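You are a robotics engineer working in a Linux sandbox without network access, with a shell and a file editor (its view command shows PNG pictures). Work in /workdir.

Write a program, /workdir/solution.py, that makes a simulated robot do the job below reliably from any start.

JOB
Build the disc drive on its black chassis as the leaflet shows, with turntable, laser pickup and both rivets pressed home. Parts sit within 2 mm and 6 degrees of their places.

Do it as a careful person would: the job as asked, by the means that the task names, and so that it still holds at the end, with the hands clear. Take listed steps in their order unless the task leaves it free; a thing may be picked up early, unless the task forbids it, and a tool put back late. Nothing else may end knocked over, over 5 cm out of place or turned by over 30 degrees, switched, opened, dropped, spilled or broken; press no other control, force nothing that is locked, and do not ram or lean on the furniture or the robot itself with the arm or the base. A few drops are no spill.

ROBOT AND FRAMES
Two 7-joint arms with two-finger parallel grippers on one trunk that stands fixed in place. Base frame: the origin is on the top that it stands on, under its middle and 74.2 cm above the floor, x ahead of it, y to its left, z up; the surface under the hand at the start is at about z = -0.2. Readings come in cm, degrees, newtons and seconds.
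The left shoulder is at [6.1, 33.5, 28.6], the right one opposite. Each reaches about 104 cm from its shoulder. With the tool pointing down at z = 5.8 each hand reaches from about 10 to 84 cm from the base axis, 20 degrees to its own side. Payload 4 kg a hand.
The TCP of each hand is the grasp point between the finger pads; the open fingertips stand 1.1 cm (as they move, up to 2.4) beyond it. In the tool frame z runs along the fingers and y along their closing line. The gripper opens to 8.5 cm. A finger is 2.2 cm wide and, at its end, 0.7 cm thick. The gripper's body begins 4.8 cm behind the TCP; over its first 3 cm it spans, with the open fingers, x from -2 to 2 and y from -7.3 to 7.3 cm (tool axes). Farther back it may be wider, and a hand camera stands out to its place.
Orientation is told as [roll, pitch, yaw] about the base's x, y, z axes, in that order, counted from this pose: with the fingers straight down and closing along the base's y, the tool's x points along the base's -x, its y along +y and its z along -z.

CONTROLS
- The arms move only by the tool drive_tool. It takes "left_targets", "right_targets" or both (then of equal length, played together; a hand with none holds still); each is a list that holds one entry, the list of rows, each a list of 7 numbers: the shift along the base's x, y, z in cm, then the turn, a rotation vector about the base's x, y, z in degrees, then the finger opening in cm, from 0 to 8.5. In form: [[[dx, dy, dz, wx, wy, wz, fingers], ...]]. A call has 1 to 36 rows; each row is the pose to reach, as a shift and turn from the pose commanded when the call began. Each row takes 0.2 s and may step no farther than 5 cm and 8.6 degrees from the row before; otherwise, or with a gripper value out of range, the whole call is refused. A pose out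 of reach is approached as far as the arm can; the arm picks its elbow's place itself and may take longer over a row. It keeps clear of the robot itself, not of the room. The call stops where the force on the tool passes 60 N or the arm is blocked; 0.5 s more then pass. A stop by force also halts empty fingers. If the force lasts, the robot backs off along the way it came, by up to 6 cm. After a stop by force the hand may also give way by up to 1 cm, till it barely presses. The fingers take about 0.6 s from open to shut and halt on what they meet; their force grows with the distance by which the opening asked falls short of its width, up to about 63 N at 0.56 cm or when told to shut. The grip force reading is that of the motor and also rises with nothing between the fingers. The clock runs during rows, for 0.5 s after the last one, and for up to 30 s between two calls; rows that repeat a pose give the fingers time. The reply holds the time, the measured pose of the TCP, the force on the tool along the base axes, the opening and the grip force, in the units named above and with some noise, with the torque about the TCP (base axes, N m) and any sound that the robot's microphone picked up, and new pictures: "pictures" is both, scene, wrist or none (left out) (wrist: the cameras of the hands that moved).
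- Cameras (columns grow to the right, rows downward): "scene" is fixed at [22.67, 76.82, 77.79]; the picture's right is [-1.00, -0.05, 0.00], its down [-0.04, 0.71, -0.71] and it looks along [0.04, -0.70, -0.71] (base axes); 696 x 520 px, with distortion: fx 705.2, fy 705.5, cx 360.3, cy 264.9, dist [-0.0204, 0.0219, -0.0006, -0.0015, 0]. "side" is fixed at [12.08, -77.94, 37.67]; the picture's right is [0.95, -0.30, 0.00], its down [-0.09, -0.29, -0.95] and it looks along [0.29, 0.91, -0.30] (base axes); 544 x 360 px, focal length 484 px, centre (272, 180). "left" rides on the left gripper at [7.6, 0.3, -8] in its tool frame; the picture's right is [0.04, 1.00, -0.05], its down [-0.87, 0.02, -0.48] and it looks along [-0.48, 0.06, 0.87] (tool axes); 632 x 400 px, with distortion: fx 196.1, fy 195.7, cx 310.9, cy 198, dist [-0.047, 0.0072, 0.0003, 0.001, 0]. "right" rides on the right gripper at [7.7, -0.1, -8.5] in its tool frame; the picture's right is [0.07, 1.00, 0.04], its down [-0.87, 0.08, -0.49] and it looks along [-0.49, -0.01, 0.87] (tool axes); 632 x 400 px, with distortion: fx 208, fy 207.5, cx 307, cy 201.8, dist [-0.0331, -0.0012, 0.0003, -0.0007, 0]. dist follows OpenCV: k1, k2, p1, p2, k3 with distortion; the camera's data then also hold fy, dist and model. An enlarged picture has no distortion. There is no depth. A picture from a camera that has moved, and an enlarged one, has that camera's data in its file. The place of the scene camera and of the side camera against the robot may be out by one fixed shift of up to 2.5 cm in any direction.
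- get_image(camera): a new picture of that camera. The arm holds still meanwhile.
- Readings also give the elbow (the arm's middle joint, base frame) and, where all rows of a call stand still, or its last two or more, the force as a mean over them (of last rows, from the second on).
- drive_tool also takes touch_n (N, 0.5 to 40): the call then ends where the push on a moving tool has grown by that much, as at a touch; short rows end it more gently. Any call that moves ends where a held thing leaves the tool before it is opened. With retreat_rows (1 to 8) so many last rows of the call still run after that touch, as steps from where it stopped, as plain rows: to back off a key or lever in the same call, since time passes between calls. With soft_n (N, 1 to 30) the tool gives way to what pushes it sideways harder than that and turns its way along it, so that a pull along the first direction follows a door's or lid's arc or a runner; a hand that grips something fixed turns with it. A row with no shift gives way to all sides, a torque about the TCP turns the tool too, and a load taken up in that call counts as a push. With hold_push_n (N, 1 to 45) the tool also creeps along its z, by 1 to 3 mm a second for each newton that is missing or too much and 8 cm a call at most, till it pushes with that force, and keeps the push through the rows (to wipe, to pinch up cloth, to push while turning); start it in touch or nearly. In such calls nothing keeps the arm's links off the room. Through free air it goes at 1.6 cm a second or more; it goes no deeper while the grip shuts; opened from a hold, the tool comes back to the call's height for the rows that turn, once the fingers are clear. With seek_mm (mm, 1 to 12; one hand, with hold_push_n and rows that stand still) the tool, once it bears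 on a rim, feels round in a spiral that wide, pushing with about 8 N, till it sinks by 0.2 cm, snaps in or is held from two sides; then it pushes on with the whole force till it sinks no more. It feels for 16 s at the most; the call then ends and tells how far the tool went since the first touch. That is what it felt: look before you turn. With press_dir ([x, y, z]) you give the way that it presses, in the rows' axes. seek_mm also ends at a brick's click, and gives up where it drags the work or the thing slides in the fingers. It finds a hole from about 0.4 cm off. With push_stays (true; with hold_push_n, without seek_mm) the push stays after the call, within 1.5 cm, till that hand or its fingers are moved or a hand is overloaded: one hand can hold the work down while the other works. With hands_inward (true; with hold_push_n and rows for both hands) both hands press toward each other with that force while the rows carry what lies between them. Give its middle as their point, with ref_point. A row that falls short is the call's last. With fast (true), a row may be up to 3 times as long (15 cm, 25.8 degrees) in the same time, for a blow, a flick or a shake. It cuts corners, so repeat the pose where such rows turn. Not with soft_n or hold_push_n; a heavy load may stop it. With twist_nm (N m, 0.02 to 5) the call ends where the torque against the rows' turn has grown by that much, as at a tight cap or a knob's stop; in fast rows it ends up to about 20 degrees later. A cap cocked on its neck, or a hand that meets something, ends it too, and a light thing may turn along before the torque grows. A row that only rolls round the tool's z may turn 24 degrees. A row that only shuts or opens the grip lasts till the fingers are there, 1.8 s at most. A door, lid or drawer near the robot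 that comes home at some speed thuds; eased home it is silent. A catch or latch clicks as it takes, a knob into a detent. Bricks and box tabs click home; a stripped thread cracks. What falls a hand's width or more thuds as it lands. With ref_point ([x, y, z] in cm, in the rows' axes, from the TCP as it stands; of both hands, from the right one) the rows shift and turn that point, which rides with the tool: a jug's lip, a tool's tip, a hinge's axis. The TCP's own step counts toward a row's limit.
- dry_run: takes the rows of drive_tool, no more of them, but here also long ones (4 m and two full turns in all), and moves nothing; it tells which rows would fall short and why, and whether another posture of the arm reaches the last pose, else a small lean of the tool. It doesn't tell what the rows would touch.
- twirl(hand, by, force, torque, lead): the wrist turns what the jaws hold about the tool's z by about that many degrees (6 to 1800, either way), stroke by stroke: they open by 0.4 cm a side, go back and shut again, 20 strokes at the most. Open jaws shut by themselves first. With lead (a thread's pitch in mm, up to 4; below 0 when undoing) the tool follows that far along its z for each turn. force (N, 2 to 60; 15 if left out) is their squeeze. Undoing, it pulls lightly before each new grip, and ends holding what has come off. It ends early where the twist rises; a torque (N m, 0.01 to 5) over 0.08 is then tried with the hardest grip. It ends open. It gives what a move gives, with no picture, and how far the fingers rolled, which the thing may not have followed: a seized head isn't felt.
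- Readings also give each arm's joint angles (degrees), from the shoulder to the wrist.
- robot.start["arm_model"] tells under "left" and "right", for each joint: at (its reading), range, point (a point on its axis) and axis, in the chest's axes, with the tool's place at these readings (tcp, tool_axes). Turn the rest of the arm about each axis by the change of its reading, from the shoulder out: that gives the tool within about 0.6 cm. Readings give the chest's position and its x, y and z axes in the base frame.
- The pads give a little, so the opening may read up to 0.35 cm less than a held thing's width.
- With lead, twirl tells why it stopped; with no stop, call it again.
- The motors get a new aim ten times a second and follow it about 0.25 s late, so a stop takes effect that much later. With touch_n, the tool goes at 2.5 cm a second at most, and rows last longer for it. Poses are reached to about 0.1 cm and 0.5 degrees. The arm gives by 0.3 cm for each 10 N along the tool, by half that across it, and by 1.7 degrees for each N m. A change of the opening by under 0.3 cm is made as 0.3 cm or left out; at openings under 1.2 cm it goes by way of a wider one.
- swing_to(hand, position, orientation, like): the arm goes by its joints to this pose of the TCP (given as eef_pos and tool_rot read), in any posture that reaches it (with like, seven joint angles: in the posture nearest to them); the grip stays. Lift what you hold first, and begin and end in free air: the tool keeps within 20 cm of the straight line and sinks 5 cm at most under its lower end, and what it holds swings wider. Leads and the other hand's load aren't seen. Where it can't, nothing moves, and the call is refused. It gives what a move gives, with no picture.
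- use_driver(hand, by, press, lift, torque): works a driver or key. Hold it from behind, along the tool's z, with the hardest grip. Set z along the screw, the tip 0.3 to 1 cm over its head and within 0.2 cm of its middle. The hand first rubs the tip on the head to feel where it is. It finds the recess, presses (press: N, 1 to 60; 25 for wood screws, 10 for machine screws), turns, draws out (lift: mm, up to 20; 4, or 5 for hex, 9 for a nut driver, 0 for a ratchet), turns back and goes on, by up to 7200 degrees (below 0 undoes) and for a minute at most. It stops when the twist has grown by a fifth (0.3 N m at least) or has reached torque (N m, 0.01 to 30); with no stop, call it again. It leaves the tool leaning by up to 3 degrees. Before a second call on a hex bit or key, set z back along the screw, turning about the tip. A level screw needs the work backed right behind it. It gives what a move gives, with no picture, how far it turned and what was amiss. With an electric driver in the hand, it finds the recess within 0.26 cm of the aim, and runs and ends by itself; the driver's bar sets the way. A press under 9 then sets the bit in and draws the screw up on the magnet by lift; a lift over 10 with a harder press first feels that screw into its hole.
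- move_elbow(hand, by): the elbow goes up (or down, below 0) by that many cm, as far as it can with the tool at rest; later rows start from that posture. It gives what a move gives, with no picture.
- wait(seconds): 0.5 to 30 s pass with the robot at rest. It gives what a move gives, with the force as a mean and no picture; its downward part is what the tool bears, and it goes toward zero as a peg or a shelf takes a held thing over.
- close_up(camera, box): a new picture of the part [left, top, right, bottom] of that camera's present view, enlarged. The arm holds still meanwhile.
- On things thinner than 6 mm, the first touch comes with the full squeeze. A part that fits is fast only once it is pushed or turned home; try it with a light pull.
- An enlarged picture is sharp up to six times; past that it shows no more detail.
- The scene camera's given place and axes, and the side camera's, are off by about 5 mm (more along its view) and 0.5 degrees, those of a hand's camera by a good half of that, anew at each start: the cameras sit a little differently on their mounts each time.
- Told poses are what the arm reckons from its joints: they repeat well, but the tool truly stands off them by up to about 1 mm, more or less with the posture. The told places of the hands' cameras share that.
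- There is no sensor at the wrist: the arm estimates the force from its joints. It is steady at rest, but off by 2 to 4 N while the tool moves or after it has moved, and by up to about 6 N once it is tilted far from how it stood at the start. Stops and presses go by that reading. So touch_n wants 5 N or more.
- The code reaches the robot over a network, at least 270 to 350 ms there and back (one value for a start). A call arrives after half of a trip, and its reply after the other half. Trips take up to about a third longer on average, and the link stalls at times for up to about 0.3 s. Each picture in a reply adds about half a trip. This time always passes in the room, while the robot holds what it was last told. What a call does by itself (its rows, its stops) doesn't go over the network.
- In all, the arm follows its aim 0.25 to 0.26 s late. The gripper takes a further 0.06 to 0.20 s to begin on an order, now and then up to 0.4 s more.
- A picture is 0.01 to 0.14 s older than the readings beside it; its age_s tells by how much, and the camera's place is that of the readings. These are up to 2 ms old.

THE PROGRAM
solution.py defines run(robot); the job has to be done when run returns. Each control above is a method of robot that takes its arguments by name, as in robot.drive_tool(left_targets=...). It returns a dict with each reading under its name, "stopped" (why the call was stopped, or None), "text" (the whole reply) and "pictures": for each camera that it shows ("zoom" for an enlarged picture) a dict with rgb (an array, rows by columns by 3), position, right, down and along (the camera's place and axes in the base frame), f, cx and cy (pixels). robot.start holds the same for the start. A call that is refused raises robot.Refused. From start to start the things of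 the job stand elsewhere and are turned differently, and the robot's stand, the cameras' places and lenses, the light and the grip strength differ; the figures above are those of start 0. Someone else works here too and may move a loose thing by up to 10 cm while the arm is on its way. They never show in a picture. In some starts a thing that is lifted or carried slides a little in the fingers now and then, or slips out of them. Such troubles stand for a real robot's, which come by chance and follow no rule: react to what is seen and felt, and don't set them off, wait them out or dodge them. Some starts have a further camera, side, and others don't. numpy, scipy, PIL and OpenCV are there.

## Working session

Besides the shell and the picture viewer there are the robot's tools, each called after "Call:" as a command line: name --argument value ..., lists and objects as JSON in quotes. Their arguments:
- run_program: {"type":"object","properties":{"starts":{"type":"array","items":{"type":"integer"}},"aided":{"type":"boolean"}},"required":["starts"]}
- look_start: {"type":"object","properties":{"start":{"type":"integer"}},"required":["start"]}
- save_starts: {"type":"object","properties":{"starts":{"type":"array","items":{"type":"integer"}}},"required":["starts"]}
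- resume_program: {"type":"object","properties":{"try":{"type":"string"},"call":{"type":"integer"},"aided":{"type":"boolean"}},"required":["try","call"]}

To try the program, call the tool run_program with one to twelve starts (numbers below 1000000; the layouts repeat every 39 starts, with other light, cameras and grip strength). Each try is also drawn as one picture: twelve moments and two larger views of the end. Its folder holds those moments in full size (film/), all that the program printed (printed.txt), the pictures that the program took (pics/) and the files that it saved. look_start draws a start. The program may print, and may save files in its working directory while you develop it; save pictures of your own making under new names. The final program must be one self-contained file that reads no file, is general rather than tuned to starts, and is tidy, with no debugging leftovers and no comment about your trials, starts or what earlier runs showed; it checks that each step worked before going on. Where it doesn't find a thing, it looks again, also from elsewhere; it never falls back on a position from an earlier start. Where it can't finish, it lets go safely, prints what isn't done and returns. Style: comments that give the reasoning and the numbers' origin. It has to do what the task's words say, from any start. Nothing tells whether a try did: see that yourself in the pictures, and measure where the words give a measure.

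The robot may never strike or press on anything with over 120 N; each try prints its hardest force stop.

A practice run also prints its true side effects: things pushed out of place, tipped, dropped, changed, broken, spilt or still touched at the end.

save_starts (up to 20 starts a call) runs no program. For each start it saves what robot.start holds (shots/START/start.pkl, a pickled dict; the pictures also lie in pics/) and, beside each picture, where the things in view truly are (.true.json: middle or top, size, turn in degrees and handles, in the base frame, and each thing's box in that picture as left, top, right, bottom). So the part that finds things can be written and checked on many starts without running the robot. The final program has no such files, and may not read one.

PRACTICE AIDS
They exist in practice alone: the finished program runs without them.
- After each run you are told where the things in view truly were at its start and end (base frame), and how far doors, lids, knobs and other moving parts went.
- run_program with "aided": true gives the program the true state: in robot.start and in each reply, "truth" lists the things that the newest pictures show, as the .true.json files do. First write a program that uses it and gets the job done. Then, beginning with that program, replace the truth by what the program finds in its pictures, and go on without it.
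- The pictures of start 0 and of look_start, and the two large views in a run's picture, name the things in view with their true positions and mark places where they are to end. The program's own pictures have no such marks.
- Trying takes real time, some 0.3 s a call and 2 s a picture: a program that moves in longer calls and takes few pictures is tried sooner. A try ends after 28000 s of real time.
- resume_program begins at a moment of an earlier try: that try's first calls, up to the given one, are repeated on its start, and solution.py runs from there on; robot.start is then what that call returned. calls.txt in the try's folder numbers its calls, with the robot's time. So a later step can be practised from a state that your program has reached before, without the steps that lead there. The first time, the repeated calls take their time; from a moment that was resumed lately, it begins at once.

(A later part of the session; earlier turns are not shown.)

Call:
run_program --starts '[187,188,189,190,191,192,193,194,180,161,175,176]'

```text
start 187: the program ran to its end; ended at 821 s after 463 calls; force stops 0; side effects: none; picture: runs/032_start187/film.png
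truly, at the start (base frame, cm): rubber damper middle [30.5, 18.2, 0.6], turned 43.0 degrees; rubber damper middle [23.4, 10.5, 1.5], turned -114.0 degrees; rubber damper middle [34.7, 1.3, 1.5], turned 19.0 degrees; rubber damper middle [18.1, 2.3, 0.6], turned -154.0 degrees; motor frame middle [42.2, -33.9, 1.7], turned 90.0 degrees; large gear middle [40.8, 13.4, 1.7], turned 16.0 degrees; double gear middle [42.0, 4.9, 2.0], turned -57.0 degrees; belt pulley middle [36.1, 5.2, 1.9], turned -122.0 degrees; clamp bridge middle [23.4, -36.0, 1.3], turned 170.0 degrees; disc clamper middle [19.4, -18.0, 1.8], turned 56.0 degrees; laser pickup middle [35.0, -45.7, 1.1], turned -2.0 degrees; disc turntable middle [32.0, -36.1, 1.4], turned -63.0 degrees; push rivet middle [28.9, 5.1, 1.4], turned 174.0 degrees; push rivet middle [21.6, 3.0, 1.4], turned -85.0 degrees; disc drive leaflet middle [61.3, -12.4, 12.6], turned -94.0 degrees; drive chassis middle [35.1, -14.7, 3.8], turned -92.0 degrees
truly, at the end (base frame, cm): rubber damper middle [33.1, -12.8, 2.7], turned -8.0 degrees; rubber damper middle [37.2, -13.0, 2.7], turned 63.0 degrees; rubber damper middle [36.9, -22.4, 2.7], turned 22.0 degrees; rubber damper middle [32.8, -22.2, 2.7], turned -157.0 degrees; motor frame middle [34.9, -17.6, 4.4], turned -92.0 degrees; large gear middle [31.8, -8.3, 3.0], turned 10.0 degrees; double gear middle [35.0, -7.1, 3.2], turned -57.0 degrees; belt pulley middle [37.6, -8.4, 4.0], turned -130.0 degrees; clamp bridge middle [35.1, -14.7, 6.9], turned 88.0 degrees; disc clamper middle [35.2, -14.7, 7.0], turned 13.0 degrees; laser pickup middle [34.9, -19.2, 5.1], turned -92.0 degrees; disc turntable middle [35.0, -14.7, 5.1], turned -12.0 degrees; push rivet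 middle [40.4, -14.9, 6.6], turned 120.0 degrees; push rivet middle [29.7, -14.5, 6.6], turned -17.0 degrees; green signal plug middle [38.1, -60.6, 0.4], turned 87.0 degrees; white signal plug middle [35.3, -71.8, 0.4], turned 57.0 degrees
The drive is built.

start 188: the program ran to its end; ended at 779 s after 433 calls; force stops 0; side effects: none; picture: runs/032_start188/film.png
truly, at the start (base frame, cm): rubber damper middle [28.2, 2.7, 0.1], turned 113.0 degrees; rubber damper middle [33.1, -0.1, 1.0], turned 31.0 degrees; rubber damper middle [24.5, -4.2, 1.0], turned 45.0 degrees; rubber damper middle [31.4, -7.9, 1.0], turned -117.0 degrees; motor frame middle [43.8, -46.6, 1.1], turned 53.0 degrees; large gear middle [40.7, -0.2, 1.2], turned 66.0 degrees; double gear middle [34.3, -4.1, 1.4], turned 1.0 degrees; belt pulley middle [43.9, -6.7, 1.3], turned 95.0 degrees; clamp bridge middle [29.8, -45.5, 0.8], turned 180.0 degrees; disc clamper middle [24.2, -28.8, 1.2], turned 160.0 degrees; laser pickup middle [33.9, -53.6, 1.0], turned -117.0 degrees; disc turntable middle [34.6, -43.4, 0.9], turned 136.0 degrees; push rivet middle [36.8, 1.4, 0.9], turned 78.0 degrees; push rivet middle [26.0, -36.4, 0.9], turned 90.0 degrees; disc drive leaflet middle [63.3, -22.6, 11.9], turned -82.0 degrees; drive chassis middle [37.2, -26.4, 3.2], turned -83.0 degrees
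truly, at the end (base frame, cm): rubber damper middle [35.1, -24.8, 2.1], turned 22.0 degrees; rubber damper middle [38.9, -24.4, 2.1], turned 14.0 degrees; rubber damper middle [36.2, -33.7, 2.1], turned -10.0 degrees; rubber damper middle [40.0, -33.3, 2.1], turned -152.0 degrees; motor frame middle [37.5, -29.1, 3.7], turned -83.0 degrees; large gear middle [33.3, -20.8, 2.4], turned 59.0 degrees; double gear middle [36.1, -19.3, 2.6], turned -13.0 degrees; belt pulley middle [38.8, -20.2, 3.3], turned 97.0 degrees; clamp bridge middle [37.2, -26.4, 6.0], turned -83.0 degrees; disc clamper middle [37.2, -26.4, 6.2], turned 150.0 degrees; laser pickup middle [37.7, -30.6, 4.4], turned -84.0 degrees; disc turntable middle [37.2, -26.4, 4.4], turned -161.0 degrees; push rivet middle [32.2, -27.0, 5.7], turned 73.0 degrees; push rivet middle [42.2, -25.8, 5.7], turned 95.0 degrees; green signal plug middle [46.3, -70.2, 0.0], turned 120.0 degrees; green signal lead middle [36.4, -76.2, -0.4]
The drive is built.

start 189: the program ran to its end; ended at 762 s after 436 calls; force stops 0; side effects: none; picture: runs/032_start189/film.png
truly, at the start (base frame, cm): rubber damper middle [27.2, -0.2, 1.3], turned 138.0 degrees; rubber damper middle [36.0, 15.2, 0.4], turned -56.0 degrees; rubber damper middle [31.6, 0.6, 1.3], turned -172.0 degrees; rubber damper middle [23.0, 7.0, 1.3], turned 10.0 degrees; motor frame middle [41.3, -34.1, 1.5], turned -110.0 degrees; large gear middle [46.3, 12.2, 1.5], turned -117.0 degrees; double gear middle [42.0, 3.9, 1.7], turned -21.0 degrees; belt pulley middle [22.8, -22.7, 1.7], turned -62.0 degrees; clamp bridge middle [23.6, -31.9, 1.1], turned -164.0 degrees; disc clamper middle [36.4, 10.5, 1.6], turned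 128.0 degrees; laser pickup middle [24.6, -14.4, 1.3], turned 90.0 degrees; disc turntable middle [35.3, -32.6, 1.2], turned -155.0 degrees; push rivet middle [18.8, 11.1, 0.4], turned -113.0 degrees; push rivet middle [23.6, 1.8, 1.2], turned 73.0 degrees; disc drive leaflet middle [61.6, -13.8, 13.4], turned -89.0 degrees; drive chassis middle [35.6, -14.2, 3.4], turned -89.0 degrees
truly, at the end (base frame, cm): rubber damper middle [37.4, -12.6, 2.4], turned 169.0 degrees; rubber damper middle [33.7, -12.6, 2.4], turned 8.0 degrees; rubber damper middle [37.5, -21.1, 2.4], turned -168.0 degrees; rubber damper middle [33.8, -21.1, 2.4], turned 10.0 degrees; motor frame middle [35.6, -16.8, 3.9], turned -89.0 degrees; large gear middle [32.3, -8.6, 2.6], turned -122.0 degrees; double gear middle [35.1, -7.4, 2.9], turned -48.0 degrees; belt pulley middle [37.6, -8.4, 3.5], turned -81.0 degrees; clamp bridge middle [35.5, -14.2, 6.2], turned -89.0 degrees; disc clamper middle [35.6, -14.2, 6.3], turned 48.0 degrees; laser pickup middle [35.6, -18.3, 4.6], turned -89.0 degrees; disc turntable middle [35.5, -14.2, 4.6], turned -103.0 degrees; push rivet middle [30.7, -14.3, 5.9], turned 169.0 degrees; push rivet middle [40.4, -14.2, 5.9], turned 55.0 degrees; green signal plug middle [42.9, -62.8, 0.3], turned 96.0 degrees; white signal plug middle [43.5, -69.1, 0.3], turned 123.0 degrees
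Trying again: the clamp bridge isn't where it was.
The drive is built.

start 190: the program ran to its end; ended at 2081 s after 1206 calls; force stops 0; side effects: none; picture: runs/032_start190/film.png
truly, at the start (base frame, cm): rubber damper middle [25.0, 5.1, -0.2], turned 82.0 degrees; rubber damper middle [17.1, -1.1, -0.2], turned -101.0 degrees; rubber damper middle [16.1, 4.0, -0.2], turned 130.0 degrees; rubber damper middle [38.0, 5.6, -0.2], turned -172.0 degrees; motor frame middle [45.0, -42.6, 0.8], turned -24.0 degrees; large gear middle [46.2, 3.7, 0.9], turned -74.0 degrees; double gear middle [47.6, -9.4, 1.1], turned -115.0 degrees; belt pulley middle [23.4, -12.7, 1.0], turned 97.0 degrees; clamp bridge middle [27.2, -46.6, 0.5], turned 166.0 degrees; disc clamper middle [35.8, -0.2, 0.9], turned -91.0 degrees; laser pickup middle [24.2, -34.8, 0.6], turned 175.0 degrees; disc turntable middle [35.5, -52.5, 0.6], turned -110.0 degrees; push rivet middle [31.4, -10.7, 0.6], turned 77.0 degrees; push rivet middle [29.5, -7.1, 0.6], turned 64.0 degrees; disc drive leaflet middle [62.0, -22.3, 12.0], turned -84.0 degrees; drive chassis middle [36.2, -24.9, 2.9], turned -84.0 degrees
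truly, at the end (base frame, cm): rubber damper middle [34.0, -23.3, 1.8], turned 64.0 degrees; rubber damper middle [37.9, -22.9, 1.8], turned -69.0 degrees; rubber damper middle [16.1, 4.0, -0.2], turned 130.0 degrees; rubber damper middle [22.5, -2.6, 0.7], turned -60.0 degrees; motor frame middle [45.0, -42.6, 0.8], turned -24.0 degrees; large gear middle [32.2, -19.2, 2.1], turned -63.0 degrees; double gear middle [35.1, -17.7, 2.3], turned -137.0 degrees; belt pulley middle [37.8, -18.6, 3.0], turned 94.0 degrees; clamp bridge middle [27.2, -46.6, 0.5], turned 166.0 degrees; disc clamper middle [35.8, -0.2, 0.9], turned -91.0 degrees; laser pickup middle [24.2, -34.8, 0.6], turned 175.0 degrees; disc turntable middle [35.5, -52.5, 0.6], turned -110.0 degrees; push rivet middle [31.5, -10.8, 0.6], turned -12.0 degrees; push rivet middle [29.6, -7.1, 0.6], turned -26.0 degrees; green signal lead middle [34.3, -71.1, -0.7]; green signal plug middle [46.9, -66.9, -0.4], turned 96.0 degrees
Trying again: the rear orange damper doesn't come to lie handily.
Trying again: the rear orange damper doesn't come to lie handily.
Trying again: the rear orange damper doesn't come to lie handily.
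Trying again: the rear orange damper doesn't come to lie handily.
Trying again: the rear orange damper doesn't come to lie handily.
Trying again: the rear orange damper doesn't come to lie handily.
Trying again: the rear orange damper doesn't come to lie handily.
Trying again: the rear orange damper doesn't come to lie handily.
Trying again: the rear orange damper doesn't come to lie handily.
Trying again: the rear orange damper doesn't come to lie handily.
Trying again: the rear orange damper doesn't come to lie handily.
Stopped: the rear orange damper couldn't be fitted.
Not done: rear orange damper, front orange damper, motor frame, turntable, laser pickup, clamp bridge, disc clamper, rear rivet, front rivet.

start 191: the program ran to its end; ended at 812 s after 442 calls; force stops 0; side effects: none; picture: runs/032_start191/film.png
truly, at the start (base frame, cm): rubber damper middle [30.1, 22.5, 1.3], turned 35.0 degrees; rubber damper middle [28.2, 14.0, 1.3], turned 45.0 degrees; rubber damper middle [33.0, 14.8, 1.3], turned -76.0 degrees; rubber damper middle [18.8, 23.5, 0.5], turned 90.0 degrees; motor frame middle [39.8, -21.9, 1.5], turned 164.0 degrees; large gear middle [50.7, 24.6, 0.7], turned -138.0 degrees; double gear middle [41.5, 17.7, 1.8], turned -116.0 degrees; belt pulley middle [35.4, 18.1, 1.7], turned 150.0 degrees; clamp bridge middle [24.7, -22.4, 1.2], turned 165.0 degrees; disc clamper middle [18.5, -6.0, 1.2], turned -55.0 degrees; laser pickup middle [46.2, -28.8, 1.3], turned 22.0 degrees; disc turntable middle [30.5, -29.3, 1.3], turned 74.0 degrees; push rivet middle [21.7, -12.7, 1.3], turned -149.0 degrees; push rivet middle [16.9, 14.4, 0.4], turned 19.0 degrees; disc drive leaflet middle [60.6, -2.2, 12.4],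 turned -94.0 degrees; drive chassis middle [34.9, -5.0, 3.6], turned -92.0 degrees
truly, at the end (base frame, cm): rubber damper middle [33.0, -3.2, 2.5], turned -19.0 degrees; rubber damper middle [36.8, -3.4, 2.5], turned 118.0 degrees; rubber damper middle [36.6, -12.2, 2.5], turned -76.0 degrees; motor frame middle [34.8, -7.7, 4.0], turned -92.0 degrees; large gear middle [31.8, 1.1, 2.7], turned -137.0 degrees; double gear middle [34.8, 2.1, 3.0], turned -127.0 degrees; belt pulley middle [37.3, 0.9, 3.7], turned 148.0 degrees; clamp bridge middle [34.8, -5.0, 6.4], turned 88.0 degrees; disc clamper middle [34.8, -4.9, 6.6], turned -14.0 degrees; laser pickup middle [34.7, -9.3, 4.7], turned -92.0 degrees; disc turntable middle [34.9, -5.0, 4.8], turned 44.0 degrees; push rivet middle [39.9, -5.2, 6.1], turned 136.0 degrees; push rivet middle [29.8, -4.9, 6.1], turned 11.0 degrees; white signal plug middle [37.4, -68.9, 0.3], turned 32.0 degrees; yellow signal plug middle [36.1, -73.1, 0.3], turned 91.0 degrees; white signal plug middle [40.3, -57.2, 0.3], turned 73.0 degrees
The drive is built.

start 192: the program ran to its end; ended at 864 s after 506 calls; force stops 1, the hardest at 60 N; side effects: none; picture: runs/032_start192/film.png
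truly, at the start (base frame, cm): rubber damper middle [30.0, 14.9, 1.2], turned -9.0 degrees; rubber damper middle [20.4, -12.9, 1.2], turned -44.0 degrees; rubber damper middle [25.7, 12.5, 1.2], turned -6.0 degrees; rubber damper middle [20.8, 3.2, 1.2], turned -174.0 degrees; motor frame middle [35.4, -34.8, 1.4], turned -91.0 degrees; large gear middle [49.8, 14.1, 1.1], turned -94.0 degrees; double gear middle [40.1, 0.5, 1.7], turned 141.0 degrees; belt pulley middle [34.2, 7.5, 1.6], turned -126.0 degrees; clamp bridge middle [17.6, -32.9, 1.0], turned 175.0 degrees; disc clamper middle [14.4, -11.8, 1.1], turned 133.0 degrees; laser pickup middle [24.7, -29.2, 1.2], turned 138.0 degrees; disc turntable middle [17.3, -42.9, 0.2], turned -157.0 degrees; push rivet middle [36.8, 14.0, 1.1], turned -26.0 degrees; push rivet middle [18.6, 11.7, 1.1], turned -105.0 degrees; disc drive leaflet middle [56.7, -19.6, 13.7], turned -96.0 degrees; drive chassis middle [31.4, -13.4, 3.5], turned -96.0 degrees
truly, at the end (base frame, cm): rubber damper middle [29.5, -11.3, 2.4], turned -56.0 degrees; rubber damper middle [33.6, -11.7, 2.4], turned -27.0 degrees; rubber damper middle [28.6, -20.7, 2.4], turned -15.0 degrees; rubber damper middle [32.6, -21.0, 2.4], turned -168.0 degrees; motor frame middle [31.1, -16.2, 4.0], turned -96.0 degrees; large gear middle [28.6, -6.7, 2.6], turned -114.0 degrees; double gear middle [31.8, -5.9, 2.9], turned 143.0 degrees; belt pulley middle [34.3, -7.3, 3.7], turned -149.0 degrees; clamp bridge middle [31.4, -13.4, 6.5], turned 84.0 degrees; disc clamper middle [31.5, -13.4, 6.7], turned -180.0 degrees; laser pickup middle [30.9, -17.8, 4.8], turned -96.0 degrees; disc turntable middle [31.4, -13.4, 4.8], turned 144.0 degrees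; push rivet middle [36.6, -13.9, 6.2], turned -20.0 degrees; push rivet middle [26.1, -12.8, 6.2], turned -166.0 degrees; small disc player middle [47.5, -69.9, 3.0], turned -96.0 degrees; green signal plug middle [32.7, -62.5, 0.1], turned 84.0 degrees
Trying again: the left hand stopped on its way: stopped in row 3 (left hand): the held thing left the tool; the commanded pose is now the measured one.
Trying again: the clamp bridge didn't come up with the fingers.
The drive is built.

start 193: the program ran to its end; ended at 772 s after 449 calls; force stops 0; side effects: none; picture: runs/032_start193/film.png
truly, at the start (base frame, cm): rubber damper middle [32.1, 5.0, 1.3], turned 31.0 degrees; rubber damper middle [26.1, 8.8, 1.3], turned -136.0 degrees; rubber damper middle [24.5, -19.7, 1.3], turned 91.0 degrees; rubber damper middle [22.2, 16.1, 1.3], turned -60.0 degrees; motor frame middle [42.9, -32.5, 1.5], turned -57.0 degrees; large gear middle [50.4, 17.3, 1.6], turned -14.0 degrees; double gear middle [38.3, 8.3, 1.9], turned -37.0 degrees; belt pulley middle [47.2, 3.9, 1.8], turned 62.0 degrees; clamp bridge middle [25.4, -31.8, 1.2], turned 8.0 degrees; disc clamper middle [27.2, 3.6, 1.7], turned 62.0 degrees; laser pickup middle [36.3, -40.2, 1.3], turned -102.0 degrees; disc turntable middle [21.1, -14.0, 1.3], turned 4.0 degrees; push rivet middle [35.8, 13.1, 1.3], turned -24.0 degrees; push rivet middle [20.8, 9.7, 1.3], turned 96.0 degrees; disc drive leaflet middle [63.3, -11.6, 13.8], turned -87.0 degrees; drive chassis middle [36.6, -12.2, 3.8], turned -88.0 degrees
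truly, at the end (base frame, cm): rubber damper middle [38.7, -10.2, 2.6], turned -4.0 degrees; rubber damper middle [34.4, -10.3, 2.6], turned -140.0 degrees; rubber damper middle [39.1, -20.1, 2.6], turned 88.0 degrees; rubber damper middle [34.8, -20.3, 2.6], turned -61.0 degrees; motor frame middle [36.8, -15.2, 4.4], turned -88.0 degrees; large gear middle [32.7, -5.7, 2.9], turned -15.0 degrees; double gear middle [36.0, -4.2, 3.2], turned -41.0 degrees; belt pulley middle [38.9, -5.4, 4.0], turned 41.0 degrees; clamp bridge middle [36.6, -12.2, 7.0], turned 92.0 degrees; disc clamper middle [36.6, -12.2, 7.2], turned 0.0 degrees; laser pickup middle [36.8, -17.0, 5.1], turned -88.0 degrees; disc turntable middle [36.7, -12.2, 5.2], turned -42.0 degrees; push rivet middle [42.2, -12.0, 6.7], turned -59.0 degrees; push rivet middle [31.0, -12.4, 6.7], turned 21.0 degrees; white signal plug middle [41.5, -67.6, 0.2], turned 76.0 degrees; white signal lead middle [31.9, -68.6, -0.2]
Trying again: the left hand stopped on its way: stopped in row 9 (left hand): the held thing left the tool; the commanded pose is now the measured one.
The drive is built.

start 194: the program ran to its end; ended at 836 s after 490 calls; force stops 1, the hardest at 60 N; side effects: none; picture: runs/032_start194/film.png
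truly, at the start (base frame, cm): rubber damper middle [40.4, 24.5, -0.2], turned -6.0 degrees; rubber damper middle [35.8, 22.1, 0.6], turned 100.0 degrees; rubber damper middle [23.7, 26.7, -0.3], turned -17.0 degrees; rubber damper middle [32.8, 20.4, 0.6], turned -114.0 degrees; motor frame middle [44.1, -24.0, 0.8], turned 64.0 degrees; large gear middle [49.9, 24.1, 0.0], turned 155.0 degrees; double gear middle [44.2, 10.8, 1.1], turned -163.0 degrees; belt pulley middle [40.2, 16.3, 1.0], turned -105.0 degrees; clamp bridge middle [23.7, -23.0, 0.5], turned 171.0 degrees; disc clamper middle [30.7, -21.1, 0.9], turned 32.0 degrees; laser pickup middle [29.9, -30.7, 0.6], turned 35.0 degrees; disc turntable middle [26.4, -8.1, 0.5], turned 29.0 degrees; push rivet middle [33.1, 14.6, 0.5], turned -151.0 degrees; push rivet middle [32.4, 26.8, -0.3], turned 140.0 degrees; disc drive leaflet middle [62.4, -8.3, 12.2], turned -99.0 degrees; drive chassis middle [36.9, -5.1, 2.8], turned -97.0 degrees
truly, at the end (base frame, cm): rubber damper middle [35.2, -3.1, 1.8], turned 76.0 degrees; rubber damper middle [39.0, -3.7, 1.8], turned 121.0 degrees; rubber damper middle [34.1, -12.0, 1.8], turned -17.0 degrees; rubber damper middle [37.9, -12.5, 1.8], turned -114.0 degrees; motor frame middle [36.6, -7.8, 3.3], turned -97.0 degrees; large gear middle [34.3, 1.3, 2.0], turned 162.0 degrees; double gear middle [37.4, 2.1, 2.2], turned -135.0 degrees; belt pulley middle [39.8, 0.6, 3.0], turned -98.0 degrees; clamp bridge middle [36.8, -5.1, 5.7], turned 83.0 degrees; disc clamper middle [36.9, -5.1, 5.8], turned 96.0 degrees; laser pickup middle [36.4, -9.3, 4.0], turned -97.0 degrees; disc turntable middle [36.9, -5.1, 4.1], turned 0.0 degrees; push rivet middle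 [41.9, -5.7, 5.4], turned -112.0 degrees; push rivet middle [31.8, -4.5, 5.4], turned -75.0 degrees; small disc player middle [52.2, -61.8, 2.5], turned -97.0 degrees; white signal plug middle [32.9, -66.9, -0.4], turned 80.0 degrees
Trying again: the laser pickup isn't where it was.
The drive is built.

start 180: the program ran to its end; ended at 966 s after 547 calls; force stops 0; side effects: none; picture: runs/032_start180/film.png
truly, at the start (base frame, cm): rubber damper middle [24.8, 19.2, 1.0], turned 88.0 degrees; rubber damper middle [29.5, 24.5, 0.3], turned -3.0 degrees; rubber damper middle [21.4, 14.3, 1.0], turned -150.0 degrees; rubber damper middle [18.0, 20.5, 0.2], turned 80.0 degrees; motor frame middle [39.8, -27.0, 1.2], turned -138.0 degrees; large gear middle [50.6, 23.0, 0.4], turned 157.0 degrees; double gear middle [32.4, 15.1, 1.5], turned 53.0 degrees; belt pulley middle [46.1, 0.7, 1.4], turned 159.0 degrees; clamp bridge middle [21.0, -18.9, 0.9], turned -2.0 degrees; disc clamper middle [15.5, -11.9, 0.5], turned -27.0 degrees; laser pickup middle [18.4, -2.0, 0.9], turned -46.0 degrees; disc turntable middle [26.6, -31.2, 0.7], turned -36.0 degrees; push rivet middle [32.6, 22.1, 1.0], turned -92.0 degrees; push rivet middle [27.5, 24.9, 0.6], turned 21.0 degrees; drive chassis middle [33.4, -3.9, 3.2], turned -95.0 degrees; teal job board middle [32.5, -3.9, 0.8], turned -95.0 degrees
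truly, at the end (base frame, cm): rubber damper middle [35.4, -2.4, 2.1], turned 140.0 degrees; rubber damper middle [31.7, -2.1, 2.1], turned 128.0 degrees; rubber damper middle [34.8, -10.9, 2.1], turned -152.0 degrees; rubber damper middle [31.1, -10.7, 2.1], turned 70.0 degrees; motor frame middle [33.2, -6.5, 3.6], turned -94.0 degrees; large gear middle [30.7, 2.0, 2.4], turned -177.0 degrees; double gear middle [33.7, 2.9, 2.6], turned 57.0 degrees; belt pulley middle [36.0, 1.6, 3.3], turned 152.0 degrees; clamp bridge middle [33.5, -4.0, 5.9], turned 85.0 degrees; disc clamper middle [33.4, -4.0, 6.0], turned -99.0 degrees; laser pickup middle [33.1, -8.0, 4.3], turned -94.0 degrees; disc turntable middle [33.4, -3.9, 4.3], turned -73.0 degrees; push rivet middle [28.6, -3.6, 5.6], turned 104.0 degrees; push rivet middle [38.2, -4.3, 5.6], turned -20.0 degrees; small disc player middle [51.2, -60.0, 3.0], turned -95.0 degrees; white signal plug middle [37.5, -69.1, 0.1], turned 78.0 degrees
Trying again: the double gear isn't where it was.
The drive is built.

start 161: the program ran to its end; ended at 830 s after 452 calls; force stops 0; side effects: none; picture: runs/032_start161/film.png
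truly, at the start (base frame, cm): rubber damper middle [21.3, 16.2, 0.9], turned 12.0 degrees; rubber damper middle [29.1, 20.2, 0.9], turned -173.0 degrees; rubber damper middle [25.4, 15.2, 0.9], turned 67.0 degrees; rubber damper middle [32.2, 25.8, 0.0], turned -141.0 degrees; motor frame middle [35.0, -24.7, 1.1], turned -108.0 degrees; large gear middle [44.1, 21.5, 1.1], turned -73.0 degrees; double gear middle [41.0, 16.9, 1.4], turned 175.0 degrees; belt pulley middle [17.3, -5.9, 1.3], turned 85.0 degrees; clamp bridge middle [20.1, -20.5, 0.7], turned 176.0 degrees; disc clamper middle [41.2, 8.9, 1.2], turned -106.0 degrees; laser pickup middle [25.2, -27.6, 0.9], turned 178.0 degrees; disc turntable middle [28.8, -33.8, 0.0], turned 150.0 degrees; push rivet middle [29.9, 12.8, 0.8], turned 174.0 degrees; push rivet middle [12.9, -16.5, 0.4], turned 73.0 degrees; drive chassis middle [30.5, -3.1, 3.1], turned -94.0 degrees; disc drive leaflet middle [55.5, -9.3, 12.2], turned -93.0 degrees
truly, at the end (base frame, cm): rubber damper middle [32.5, -1.5, 2.0], turned 75.0 degrees; rubber damper middle [28.6, -1.2, 2.0], turned 109.0 degrees; rubber damper middle [31.8, -10.2, 2.0], turned 67.0 degrees; rubber damper middle [28.1, -10.0, 2.0], turned -86.0 degrees; motor frame middle [30.2, -5.8, 3.5], turned -94.0 degrees; large gear middle [27.6, 3.1, 2.3], turned -67.0 degrees; double gear middle [30.6, 4.0, 2.5], turned 131.0 degrees; belt pulley middle [33.0, 2.7, 3.2], turned 62.0 degrees; clamp bridge middle [30.4, -3.0, 5.9], turned -94.0 degrees; disc clamper middle [30.4, -3.0, 6.0], turned -30.0 degrees; laser pickup middle [30.1, -7.3, 4.2], turned -94.0 degrees; disc turntable middle [30.4, -3.1, 4.3], turned -145.0 degrees; push rivet middle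 [35.4, -3.4, 5.6], turned 100.0 degrees; push rivet middle [25.5, -2.7, 5.6], turned 59.0 degrees; small disc player middle [48.5, -59.0, 2.7], turned -94.0 degrees; yellow signal plug middle [32.8, -67.1, -0.1], turned 136.0 degrees
The drive is built.

start 175: the program ran to its end; ended at 802 s after 452 calls; force stops 0; side effects: none; picture: runs/032_start175/film.png
truly, at the start (base frame, cm): rubber damper middle [32.7, 2.8, 1.1], turned -10.0 degrees; rubber damper middle [29.3, 16.6, 0.3], turned -53.0 degrees; rubber damper middle [37.7, 16.6, 0.3], turned 22.0 degrees; rubber damper middle [22.7, 9.4, 1.1], turned -165.0 degrees; motor frame middle [41.4, -32.1, 1.3], turned 24.0 degrees; large gear middle [38.6, 10.8, 1.4], turned 103.0 degrees; double gear middle [45.9, -17.8, 1.6], turned -13.0 degrees; belt pulley middle [42.8, 0.1, 1.5], turned -98.0 degrees; clamp bridge middle [24.1, -33.4, 1.0], turned 3.0 degrees; disc clamper middle [21.1, -18.8, 1.4], turned 131.0 degrees; laser pickup middle [32.7, -29.6, 1.2], turned -62.0 degrees; disc turntable middle [28.5, -42.4, 0.8], turned 161.0 degrees; push rivet middle [18.4, -12.6, 0.2], turned -61.0 degrees; push rivet middle [16.4, 1.7, 0.2], turned 88.0 degrees; disc drive leaflet middle [60.8, -14.0, 13.3], turned -91.0 degrees; drive chassis middle [34.8, -13.7, 3.4], turned -91.0 degrees
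truly, at the end (base frame, cm): rubber damper middle [36.7, -12.0, 2.3], turned 17.0 degrees; rubber damper middle [32.9, -11.9, 2.3], turned -117.0 degrees; rubber damper middle [32.7, -20.8, 2.3], turned 20.0 degrees; rubber damper middle [36.7, -20.8, 2.3], turned -155.0 degrees; motor frame middle [34.7, -16.4, 3.8], turned -91.0 degrees; large gear middle [31.6, -7.7, 2.5], turned 107.0 degrees; double gear middle [34.5, -6.5, 2.8], turned -18.0 degrees; belt pulley middle [37.0, -7.7, 3.5], turned -105.0 degrees; clamp bridge middle [34.7, -13.7, 6.2], turned 89.0 degrees; disc clamper middle [34.8, -13.7, 6.4], turned 132.0 degrees; laser pickup middle [34.7, -18.0, 4.5], turned -91.0 degrees; disc turntable middle [34.8, -13.7, 4.6], turned 97.0 degrees; push rivet middle [39.8, -13.8, 5.9], turned 69.0 degrees; push rivet middle [29.7, -13.7, 5.9], turned 34.0 degrees; white signal plug middle [38.1, -66.9, 0.2], turned 78.0 degrees; green signal plug middle [42.5, -65.2, 0.2], turned 84.0 degrees
Trying again: the disc clamper isn't where it was.
The drive is built.

start 176: the program ran to its end; ended at 795 s after 445 calls; force stops 0; side effects: none; picture: runs/032_start176/film.png
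truly, at the start (base frame, cm): rubber damper middle [30.6, 30.8, 0.6], turned 82.0 degrees; rubber damper middle [25.0, 18.9, 0.6], turned 127.0 degrees; rubber damper middle [27.2, 31.3, 0.6], turned 91.0 degrees; rubber damper middle [44.8, 27.8, 0.6], turned 157.0 degrees; motor frame middle [41.1, -17.4, 0.8], turned -88.0 degrees; large gear middle [48.6, 31.5, 0.9], turned -8.0 degrees; double gear middle [39.5, 22.2, 1.1], turned 79.0 degrees; belt pulley middle [47.9, 8.4, 1.0], turned -53.0 degrees; clamp bridge middle [21.0, -16.4, 0.5], turned 66.0 degrees; disc clamper middle [18.7, -26.3, 0.1], turned 100.0 degrees; laser pickup middle [33.2, -12.2, 0.7], turned 53.0 degrees; disc turntable middle [37.0, -26.9, -0.3], turned -61.0 degrees; push rivet middle [28.5, 18.0, 0.6], turned -24.0 degrees; push rivet middle [22.0, 5.8, 0.6], turned -85.0 degrees; drive chassis middle [34.8, 3.9, 3.0], turned -91.0 degrees; teal job board middle [33.8, 3.9, 0.3], turned -91.0 degrees
truly, at the end (base frame, cm): rubber damper middle [32.8, 5.7, 1.8], turned 58.0 degrees; rubber damper middle [36.8, 5.5, 1.8], turned -173.0 degrees; rubber damper middle [32.6, -3.5, 1.8], turned 89.0 degrees; rubber damper middle [36.6, -3.6, 1.8], turned -167.0 degrees; motor frame middle [34.7, 1.1, 3.5], turned -91.0 degrees; large gear middle [31.5, 10.1, 2.1], turned -5.0 degrees; double gear middle [34.6, 11.3, 2.4], turned 62.0 degrees; belt pulley middle [37.2, 10.0, 3.1], turned -29.0 degrees; clamp bridge middle [34.8, 3.8, 5.9], turned 89.0 degrees; disc clamper middle [34.8, 3.7, 6.1], turned 114.0 degrees; laser pickup middle [34.6, -0.5, 4.2], turned -91.0 degrees; disc turntable middle [34.7, 3.9, 4.2], turned -107.0 degrees; push rivet middle [29.5, 4.0, 5.6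], turned -127.0 degrees; push rivet middle [40.0, 3.7, 5.6], turned -143.0 degrees; yellow signal plug middle [39.4, -68.2, -0.4], turned 91.0 degrees; yellow signal plug middle [42.7, -68.0, -0.4], turned 50.0 degrees
The drive is built.
```

```bash
cd /workdir && cp -r dev/src dev/src_032; for r in runs/032_*; do echo -n "$(basename $r | cut -c10-) $(grep -c "'snap'" $r/log.txt)/$(grep heard $r/log.txt | grep -v snap | wc -l); "; done; echo; for s in 192 194; do grep -B4 -A3 -E "stopped.*(force|60)" runs/032_start$s/log.txt | grep -v "^in hand" | cut -c1-330; echo; done; awk '/== rear orange damper 0/{d=1} /== rear orange damper 2/{d=0} d' runs/032_start190/log.txt | grep -E "^(lies|plan|nudge|==)"; grep -E "^(lay_out|leaflet)" runs/032_start190/log.txt
```

```text
161 4/0; 175 4/0; 176 4/0; 180 4/0; 187 4/0; 188 4/0; 189 4/0; 190 0/0; 191 4/0; 192 4/0; 193 4/0; 194 4/0; 
  #306 530/753s l drive 1  [31.24, -13.79, 10.49] [0.0, 14.7, 44.5] F [0.3, -0.2, -1.0] w 0.0 64.1 q [44, 41, -13, 88, -7, 48, 85]  
  #307 532/755s l drive 3  [31.43, -13.57, 9.19] [0.1, 0.2, 39.1] F [-0.8, 0.0, 0.3] w 0.0 64.9 q [57, 42, -5, 85, 4, 52, 76]  
chassis 0.68 440.48 [-0.03, -0.03, -0.03, 0.01, -0.12, 0.0]
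  #309 533/756s l drive 1  [31.36, -13.49, 9.05] [0.2, 0.2, 39.2] F [-0.9, -0.3, -0.3] w 0.0 64.9 q [57, 42, -5, 85, 4, 51, 76]  
  #310 536/762s l drive 10 {'touch_n': 7} [31.42, -13.55, 7.92] [0.2, 0.2, 39.2] F [-0.5, -0.6, 3.3] w 0.0 76.8 q [57, 43, -5, 86, 4, 50, 76] stopped in row 10 (left hand): the force on the tool changed by as much as was asked; the commanded pose now lies on the row's line, as far along as the tool go 
touched [0.07, -0.0, 0.05, 0.16, 0.25, 0.18]
  #311 538/768s l drive 4 {'hold_push_n': 12, 'press_dir': [-0.13746775118495425, 0.25233197324873646, -0.9578262852211513]} [31.39, -13.56, 7.8] [-0.2, 0.2, 39.2] F [-0.9, -0.3, 11.6] w 0.0 76.4 q [57, 43, -5, 86, 4, 49, 75]  {'heard': 'snap'}
pressed [0.04, -0.01, -0.07, -0.15, -0.0, 0.18] 12
--
  #457 774/1089s r drive 1  [38.28, -14.18, 12.4] [0.1, -24.4, 172.4] F [0.0, -0.3, -4.1] w 0.0 69.3 q [5, 39, -24, 95, 2, 67, -36]  
  #458 776/1090s r drive 4  [36.65, -14.03, 11.35] [0.1, -0.1, 173.9] F [1.3, -0.6, -1.7] w 0.0 69.3 q [16, 25, -19, 118, 13, 38, -51]  
chassis 0.55 257.66 [0.05, -0.02, 0.03, 0.02, 0.05, 0.05]
  #460 778/1092s r drive 1  [36.68, -14.0, 11.46] [0.1, -0.2, 173.9] F [0.9, 0.3, -2.1] w 0.0 69.2 q [16, 25, -19, 117, 13, 39, -50]  
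  #461 781/1097s r drive 14 {'touch_n': 7} [36.71, -14.0, 10.28] [0.1, -0.2, 173.9] F [-0.7, 0.3, -1.9] w 0.0 76.9 q [17, 26, -18, 118, 13, 37, -51] stopped in row 12 (right hand): the force on the tool changed by as much as was asked; the commanded pose now lies on the row's line, as far along as the tool g 
touched [0.06, -0.03, 0.58, -0.03, 0.22, -0.1]
  #462 782/1106s r drive 4 {'hold_push_n': 12, 'press_dir': [-0.24409786038924505, -0.15160818544142718, -0.9578262852211513]} [36.69, -14.03, 9.73] [-0.2, 0.3, 173.9] F [1.7, 0.9, 10.6] w 0.0 76.2 q [17, 27, -18, 119, 14, 35, -52]  {'heard': 'snap'}
pressed [0.04, -0.06, 0.03, 0.22, -0.31, -0.1] 12
--
  #495 844/1213s l drive 8  [26.16, -12.89, 11.35] [0.1, -0.2, -171.0] F [-1.5, -0.5, 0.5] w 0.0 69.3 q [49, 40, -26, 90, 21, 53, -92]  
  #496 845/1214s l move_ 1 {'by': 2.398332998506035} [26.11, -12.86, 11.34] [0.1, -0.1, -171.0] F [-1.4, -0.3, 0.5] w 0.0 68.9 q [57, 38, -14, 91, 11, 51, -84]  
chassis 0.79 534.87 [0.05, -0.07, 0.02, -0.17, 0.0, -0.06]
  #498 847/1216s l drive 1  [26.16, -12.92, 11.37] [0.1, -0.1, -171.0] F [-1.3, -0.6, 0.8] w 0.0 69.0 q [57, 38, -14, 90, 11, 52, -84]  
  #499 850/1222s l drive 14 {'touch_n': 7} [26.18, -13.0, 10.37] [0.4, -0.1, -171.1] F [0.2, 0.3, 1.1] w 0.0 68.7 q [57, 39, -14, 91, 11, 50, -84] stopped in row 12 (left hand): the force on the tool changed by as much as was asked; the commanded pose now lies on the row's line, as far along as the tool go 
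touched [0.02, -0.11, 0.65, -0.37, -0.01, -0.1]
  #500 851/1226s l drive 4 {'hold_push_n': 12, 'press_dir': [-0.11560481865033947, 0.2630671648919181, -0.9578262852211513]} [26.12, -12.9, 10.33] [0.5, -0.2, -171.2] F [-0.2, 0.1, 11.3] w 0.0 76.6 q [57, 39, -14, 91, 11, 49, -84]  
  #501 853/1231s l drive 4 {'hold_push_n': 22, 'press_dir': [-0.11560481865033947, 0.2630671648919181, -0.9578262852211513]} [26.13, -12.91, 10.17] [1.0, -0.1, -171.2] F [-0.3, -0.7, 21.7] w 0.0 76.0 q [57, 39, -14, 92, 11, 48, -84]  
  #502 854/1236s l drive 4 {'hold_push_n': 32, 'press_dir': [-0.11560481865033947, 0.2630671648919181, -0.9578262852211513]} [26.13, -12.86, 9.73] [1.1, -0.1, -171.2] F [-1.2, 1.2, 1.9] w 0.0 76.7 q [57, 39, -13, 93, 11, 47, -84] stopped in row 4 (left hand): the force on the tool passed its limit at 60 N (the readings are from 
pressed [-0.03, 0.03, 0.01, -1.06, -0.12, -0.2] 32
  #503 856/1239s l drive 3  [26.38, -13.53, 11.89] [1.2, -0.1, -171.1] F [-1.0, 0.9, -1.3] w 0.0 69.3 q [57, 38, -14, 90, 10, 51, -83]  
  #504 857/1240s l drive 3  [26.42, -13.49, 14.93] [1.3, -0.1, -171.1] F [-0.5, 0.7, 0.1] w 0.0 68.8 q [56, 35, -14, 88, 9, 55, -83]  

  #350 600/865s l drive 1  [36.39, -9.47, 9.38] [-0.4, -0.2, 83.1] F [0.6, -0.7, 0.0] w 1.44 0.1 q [47, 42, -12, 87, 11, 51, 33]  
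  #351 601/865s l drive 1  [36.4, -9.39, 7.98] [-0.4, -0.2, 83.1] F [0.7, -1.0, 1.5] w 1.44 0.2 q [47, 43, -12, 88, 11, 49, 33]  
chassis 0.74 438.37 [-0.0, 0.0, 0.01, 0.01, -0.01, -0.02]
  #353 602/867s l drive 1  [36.39, -9.36, 8.0] [-0.4, -0.2, 83.1] F [0.6, -1.3, 1.5] w 1.44 0.0 q [47, 43, -12, 88, 11, 49, 33]  
  #354 605/873s l drive 9 {'touch_n': 7} [36.44, -9.41, 7.1] [0.0, -0.2, 83.1] F [0.6, 0.1, 1.4] w 1.47 0.0 q [46, 44, -12, 88, 11, 48, 33] stopped in row 9 (left hand): the force on the tool changed by as much as was asked; the commanded pose now lies on the row's line, as far along as the tool got 
touched [0.03, -0.06, 0.17, 0.24, 0.08, -0.23]
  #355 607/879s l drive 4 {'hold_push_n': 12, 'press_dir': [-0.16767808479246435, 0.2333513814396235, -0.9578262852211513]} [36.4, -9.43, 7.06] [-0.3, 0.3, 83.1] F [0.8, -0.1, 11.1] w 1.47 0.5 q [46, 44, -12, 89, 11, 47, 33]  
  #356 608/884s l drive 4 {'hold_push_n': 22, 'press_dir': [-0.16767808479246435, 0.2333513814396235, -0.9578262852211513]} [36.41, -9.37, 6.92] [-0.5, 0.7, 83.1] F [-0.4, 0.3, 23.1] w 1.47 1.3 q [46, 44, -12, 89, 11, 46, 33]  {'heard': 'snap'}
--
  #432 722/1053s l drive 8  [41.82, -6.0, 10.8] [-0.5, 15.4, -126.3] F [0.8, -1.4, -0.2] w 0.0 60.2 q [59, 44, 7, 80, 10, 61, -113]  
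  #433 724/1054s l drive 3  [42.04, -5.67, 10.68] [0.0, -0.1, -126.5] F [0.5, -0.2, 0.0] w 0.0 59.7 q [46, 41, 0, 85, 0, 53, -100]  
chassis 0.63 589.98 [0.02, 0.06, -0.01, -0.01, 0.02, -0.02]
  #435 725/1056s l drive 1  [42.03, -5.67, 10.56] [0.0, -0.1, -126.5] F [0.6, -0.4, 0.2] w 0.0 60.3 q [46, 41, 0, 85, 0, 53, -100]  
  #436 728/1061s l drive 14 {'touch_n': 7} [41.97, -5.76, 9.51] [0.0, -0.1, -126.5] F [-0.6, -1.0, 2.2] w 0.0 59.9 q [46, 42, 0, 86, 0, 51, -100] stopped in row 12 (left hand): the force on the tool changed by as much as was asked; the commanded pose now lies on the row's line, as far along as the tool go 
touched [-0.0, -0.07, 0.66, -0.14, 0.19, 0.12]
  #437 730/1066s l drive 4 {'hold_push_n': 12, 'press_dir': [-0.1957188115438078, 0.21038762831338012, -0.9578262852211513]} [41.96, -5.72, 9.48] [0.4, -0.2, -126.6] F [-1.6, -1.2, 12.4] w 0.0 64.9 q [46, 41, 0, 86, 0, 51, -100]  
  #438 732/1072s l drive 4 {'hold_push_n': 22, 'press_dir': [-0.1957188115438078, 0.21038762831338012, -0.9578262852211513]} [41.95, -5.7, 9.37] [0.9, -0.3, -126.5] F [-1.0, -1.0, 21.3] w 0.0 64.4 q [46, 41, 0, 87, 0, 50, -100]  
  #439 733/1078s l drive 4 {'hold_push_n': 32, 'press_dir': [-0.1957188115438078, 0.21038762831338012, -0.9578262852211513]} [41.97, -5.72, 9.26] [1.3, -0.4, -126.5] F [-1.1, -1.3, 32.1] w 0.0 64.2 q [46, 41, 0, 88, 0, 49, -100]  
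  #440 734/1083s l drive 4 {'hold_push_n': 39, 'press_dir': [-0.1957188115438078, 0.21038762831338012, -0.9578262852211513]} [41.88, -5.62, 8.9] [1.1, -0.4, -126.6] F [-0.7, 0.4, 2.6] w 0.0 64.7 q [46, 41, 0, 88, 0, 48, -100] stopped in row 2 (left hand): the force on the tool passed its limit at 60 N (the readings are from afte
pressed [-0.09, 0.07, 0.05, -1.04, -0.51, 0.02] 39
  #441 736/1087s l drive 3  [42.43, -6.28, 11.44] [1.2, -0.4, -126.6] F [0.6, -1.6, 0.4] w 0.0 58.9 q [46, 40, 0, 85, 0, 53, -100]  
  #442 737/1088s l drive 3  [42.46, -6.26, 14.43] [1.2, -0.4, -126.6] F [-0.1, -0.7, -0.9] w 0.0 60.0 q [46, 38, 0, 83, 0, 57, -100]  
--
  #480 819/1211s r drive 9  [31.77, -4.46, 10.73] [-0.4, 7.3, 113.2] F [-1.0, 0.8, 0.5] w 0.0 60.1 q [50, 28, -2, 111, 11, 43, -128]  
  #481 820/1212s r drive 2  [31.81, -4.6, 10.65] [-0.5, -0.1, 113.2] F [-0.4, 0.0, -0.2] w 0.0 59.3 q [42, 26, -7, 115, 5, 37, -119]  
chassis 0.68 500.3 [-0.04, 0.09, -0.17, 0.05, -0.05, -0.06]
  #483 822/1214s r drive 1  [31.81, -4.61, 10.51] [0.1, -0.3, 113.2] F [-0.3, 0.6, 0.5] w 0.0 60.4 q [41, 27, -7, 114, 5, 38, -119]  
  #484 825/1218s r drive 14 {'touch_n': 7} [31.91, -4.49, 9.53] [0.0, -0.3, 113.2] F [0.3, 0.9, 1.5] w 0.0 59.8 q [42, 28, -7, 115, 5, 36, -119] stopped in row 10 (right hand): the force on the tool changed by as much as was asked; the commanded pose now lies on the row's line, as far along as the tool g 
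touched [0.06, 0.07, 0.77, 0.16, 0.25, 0.06]
  #485 826/1224s r drive 4 {'hold_push_n': 12, 'press_dir': [-0.193348910404577, -0.21256765084276674, -0.9578262852211513]} [31.88, -4.53, 9.43] [-0.5, -0.3, 113.2] F [-0.3, 1.3, 12.6] w 0.0 64.1 q [42, 28, -6, 115, 5, 35, -119]  
  #486 828/1230s r drive 4 {'hold_push_n': 22, 'press_dir': [-0.193348910404577, -0.21256765084276674, -0.9578262852211513]} [31.79, -4.56, 8.9] [-0.8, -0.4, 113.2] F [1.4, 2.4, 16.1] w 0.0 64.4 q [42, 28, -6, 116, 5, 34, -119]  {'heard': 'snap'}

== rear orange damper 0
lies [37.96, 5.56, -0.24] 87.53 0.0
plan False 13.06 left 12.53 15.0 0
lies [22.51, -2.68, 0.63] 91.72 0.89
plan False 12.7 left 16.72 15.0 0
lies [22.51, -2.69, 0.64] 87.6 0.89
plan False 12.77 left 17.4 15.0 0
lies [22.43, -2.68, 0.64] 87.97 0.89
plan False 12.8 left 12.97 15.0 0
lies [23.32, -2.19, 0.63] 90.45 0.9
plan False 12.43 left 15.45 15.0 0
== rear orange damper 1
lies [23.43, -2.12, 0.62] 89.7 0.89
plan False 14.04 left 15.3 15.0 0
lies [23.36, -2.19, 0.62] 89.66 0.89
plan False 15.28 left 15.34 15.0 0
lies [23.34, -2.22, 0.61] 91.09 0.87
plan False 12.81 left 16.09 15.0 0
lies [23.34, -2.21, 0.62] 90.64 0.88
plan False 15.95 left 15.64 15.0 0
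lies [23.39, -2.15, 0.62] 90.48 0.89
plan False 13.12 left 15.48 15.0 0
lay_out [36.38, -24.72, 0.6] -84.11 0.96 [0.0, 0.0, 0.0, 0.0, 0.0, -0.0] [1.0, 1.0, 1.0]
lay_out [36.18, -24.84, -0.17] -84.11 0.99 [0.34, -0.41, -0.69, 0.17, 0.07, -0.07] [1.02, 1.0, 1.06]
lay_out [36.18, -24.84, -0.17] -84.11 0.99 [-0.41, -0.08, 0.57, 0.18, 0.1, 0.2] [1.06, 1.0, 1.07]
leaflet True [0.09, 17.03, -0.9] 0.99
```

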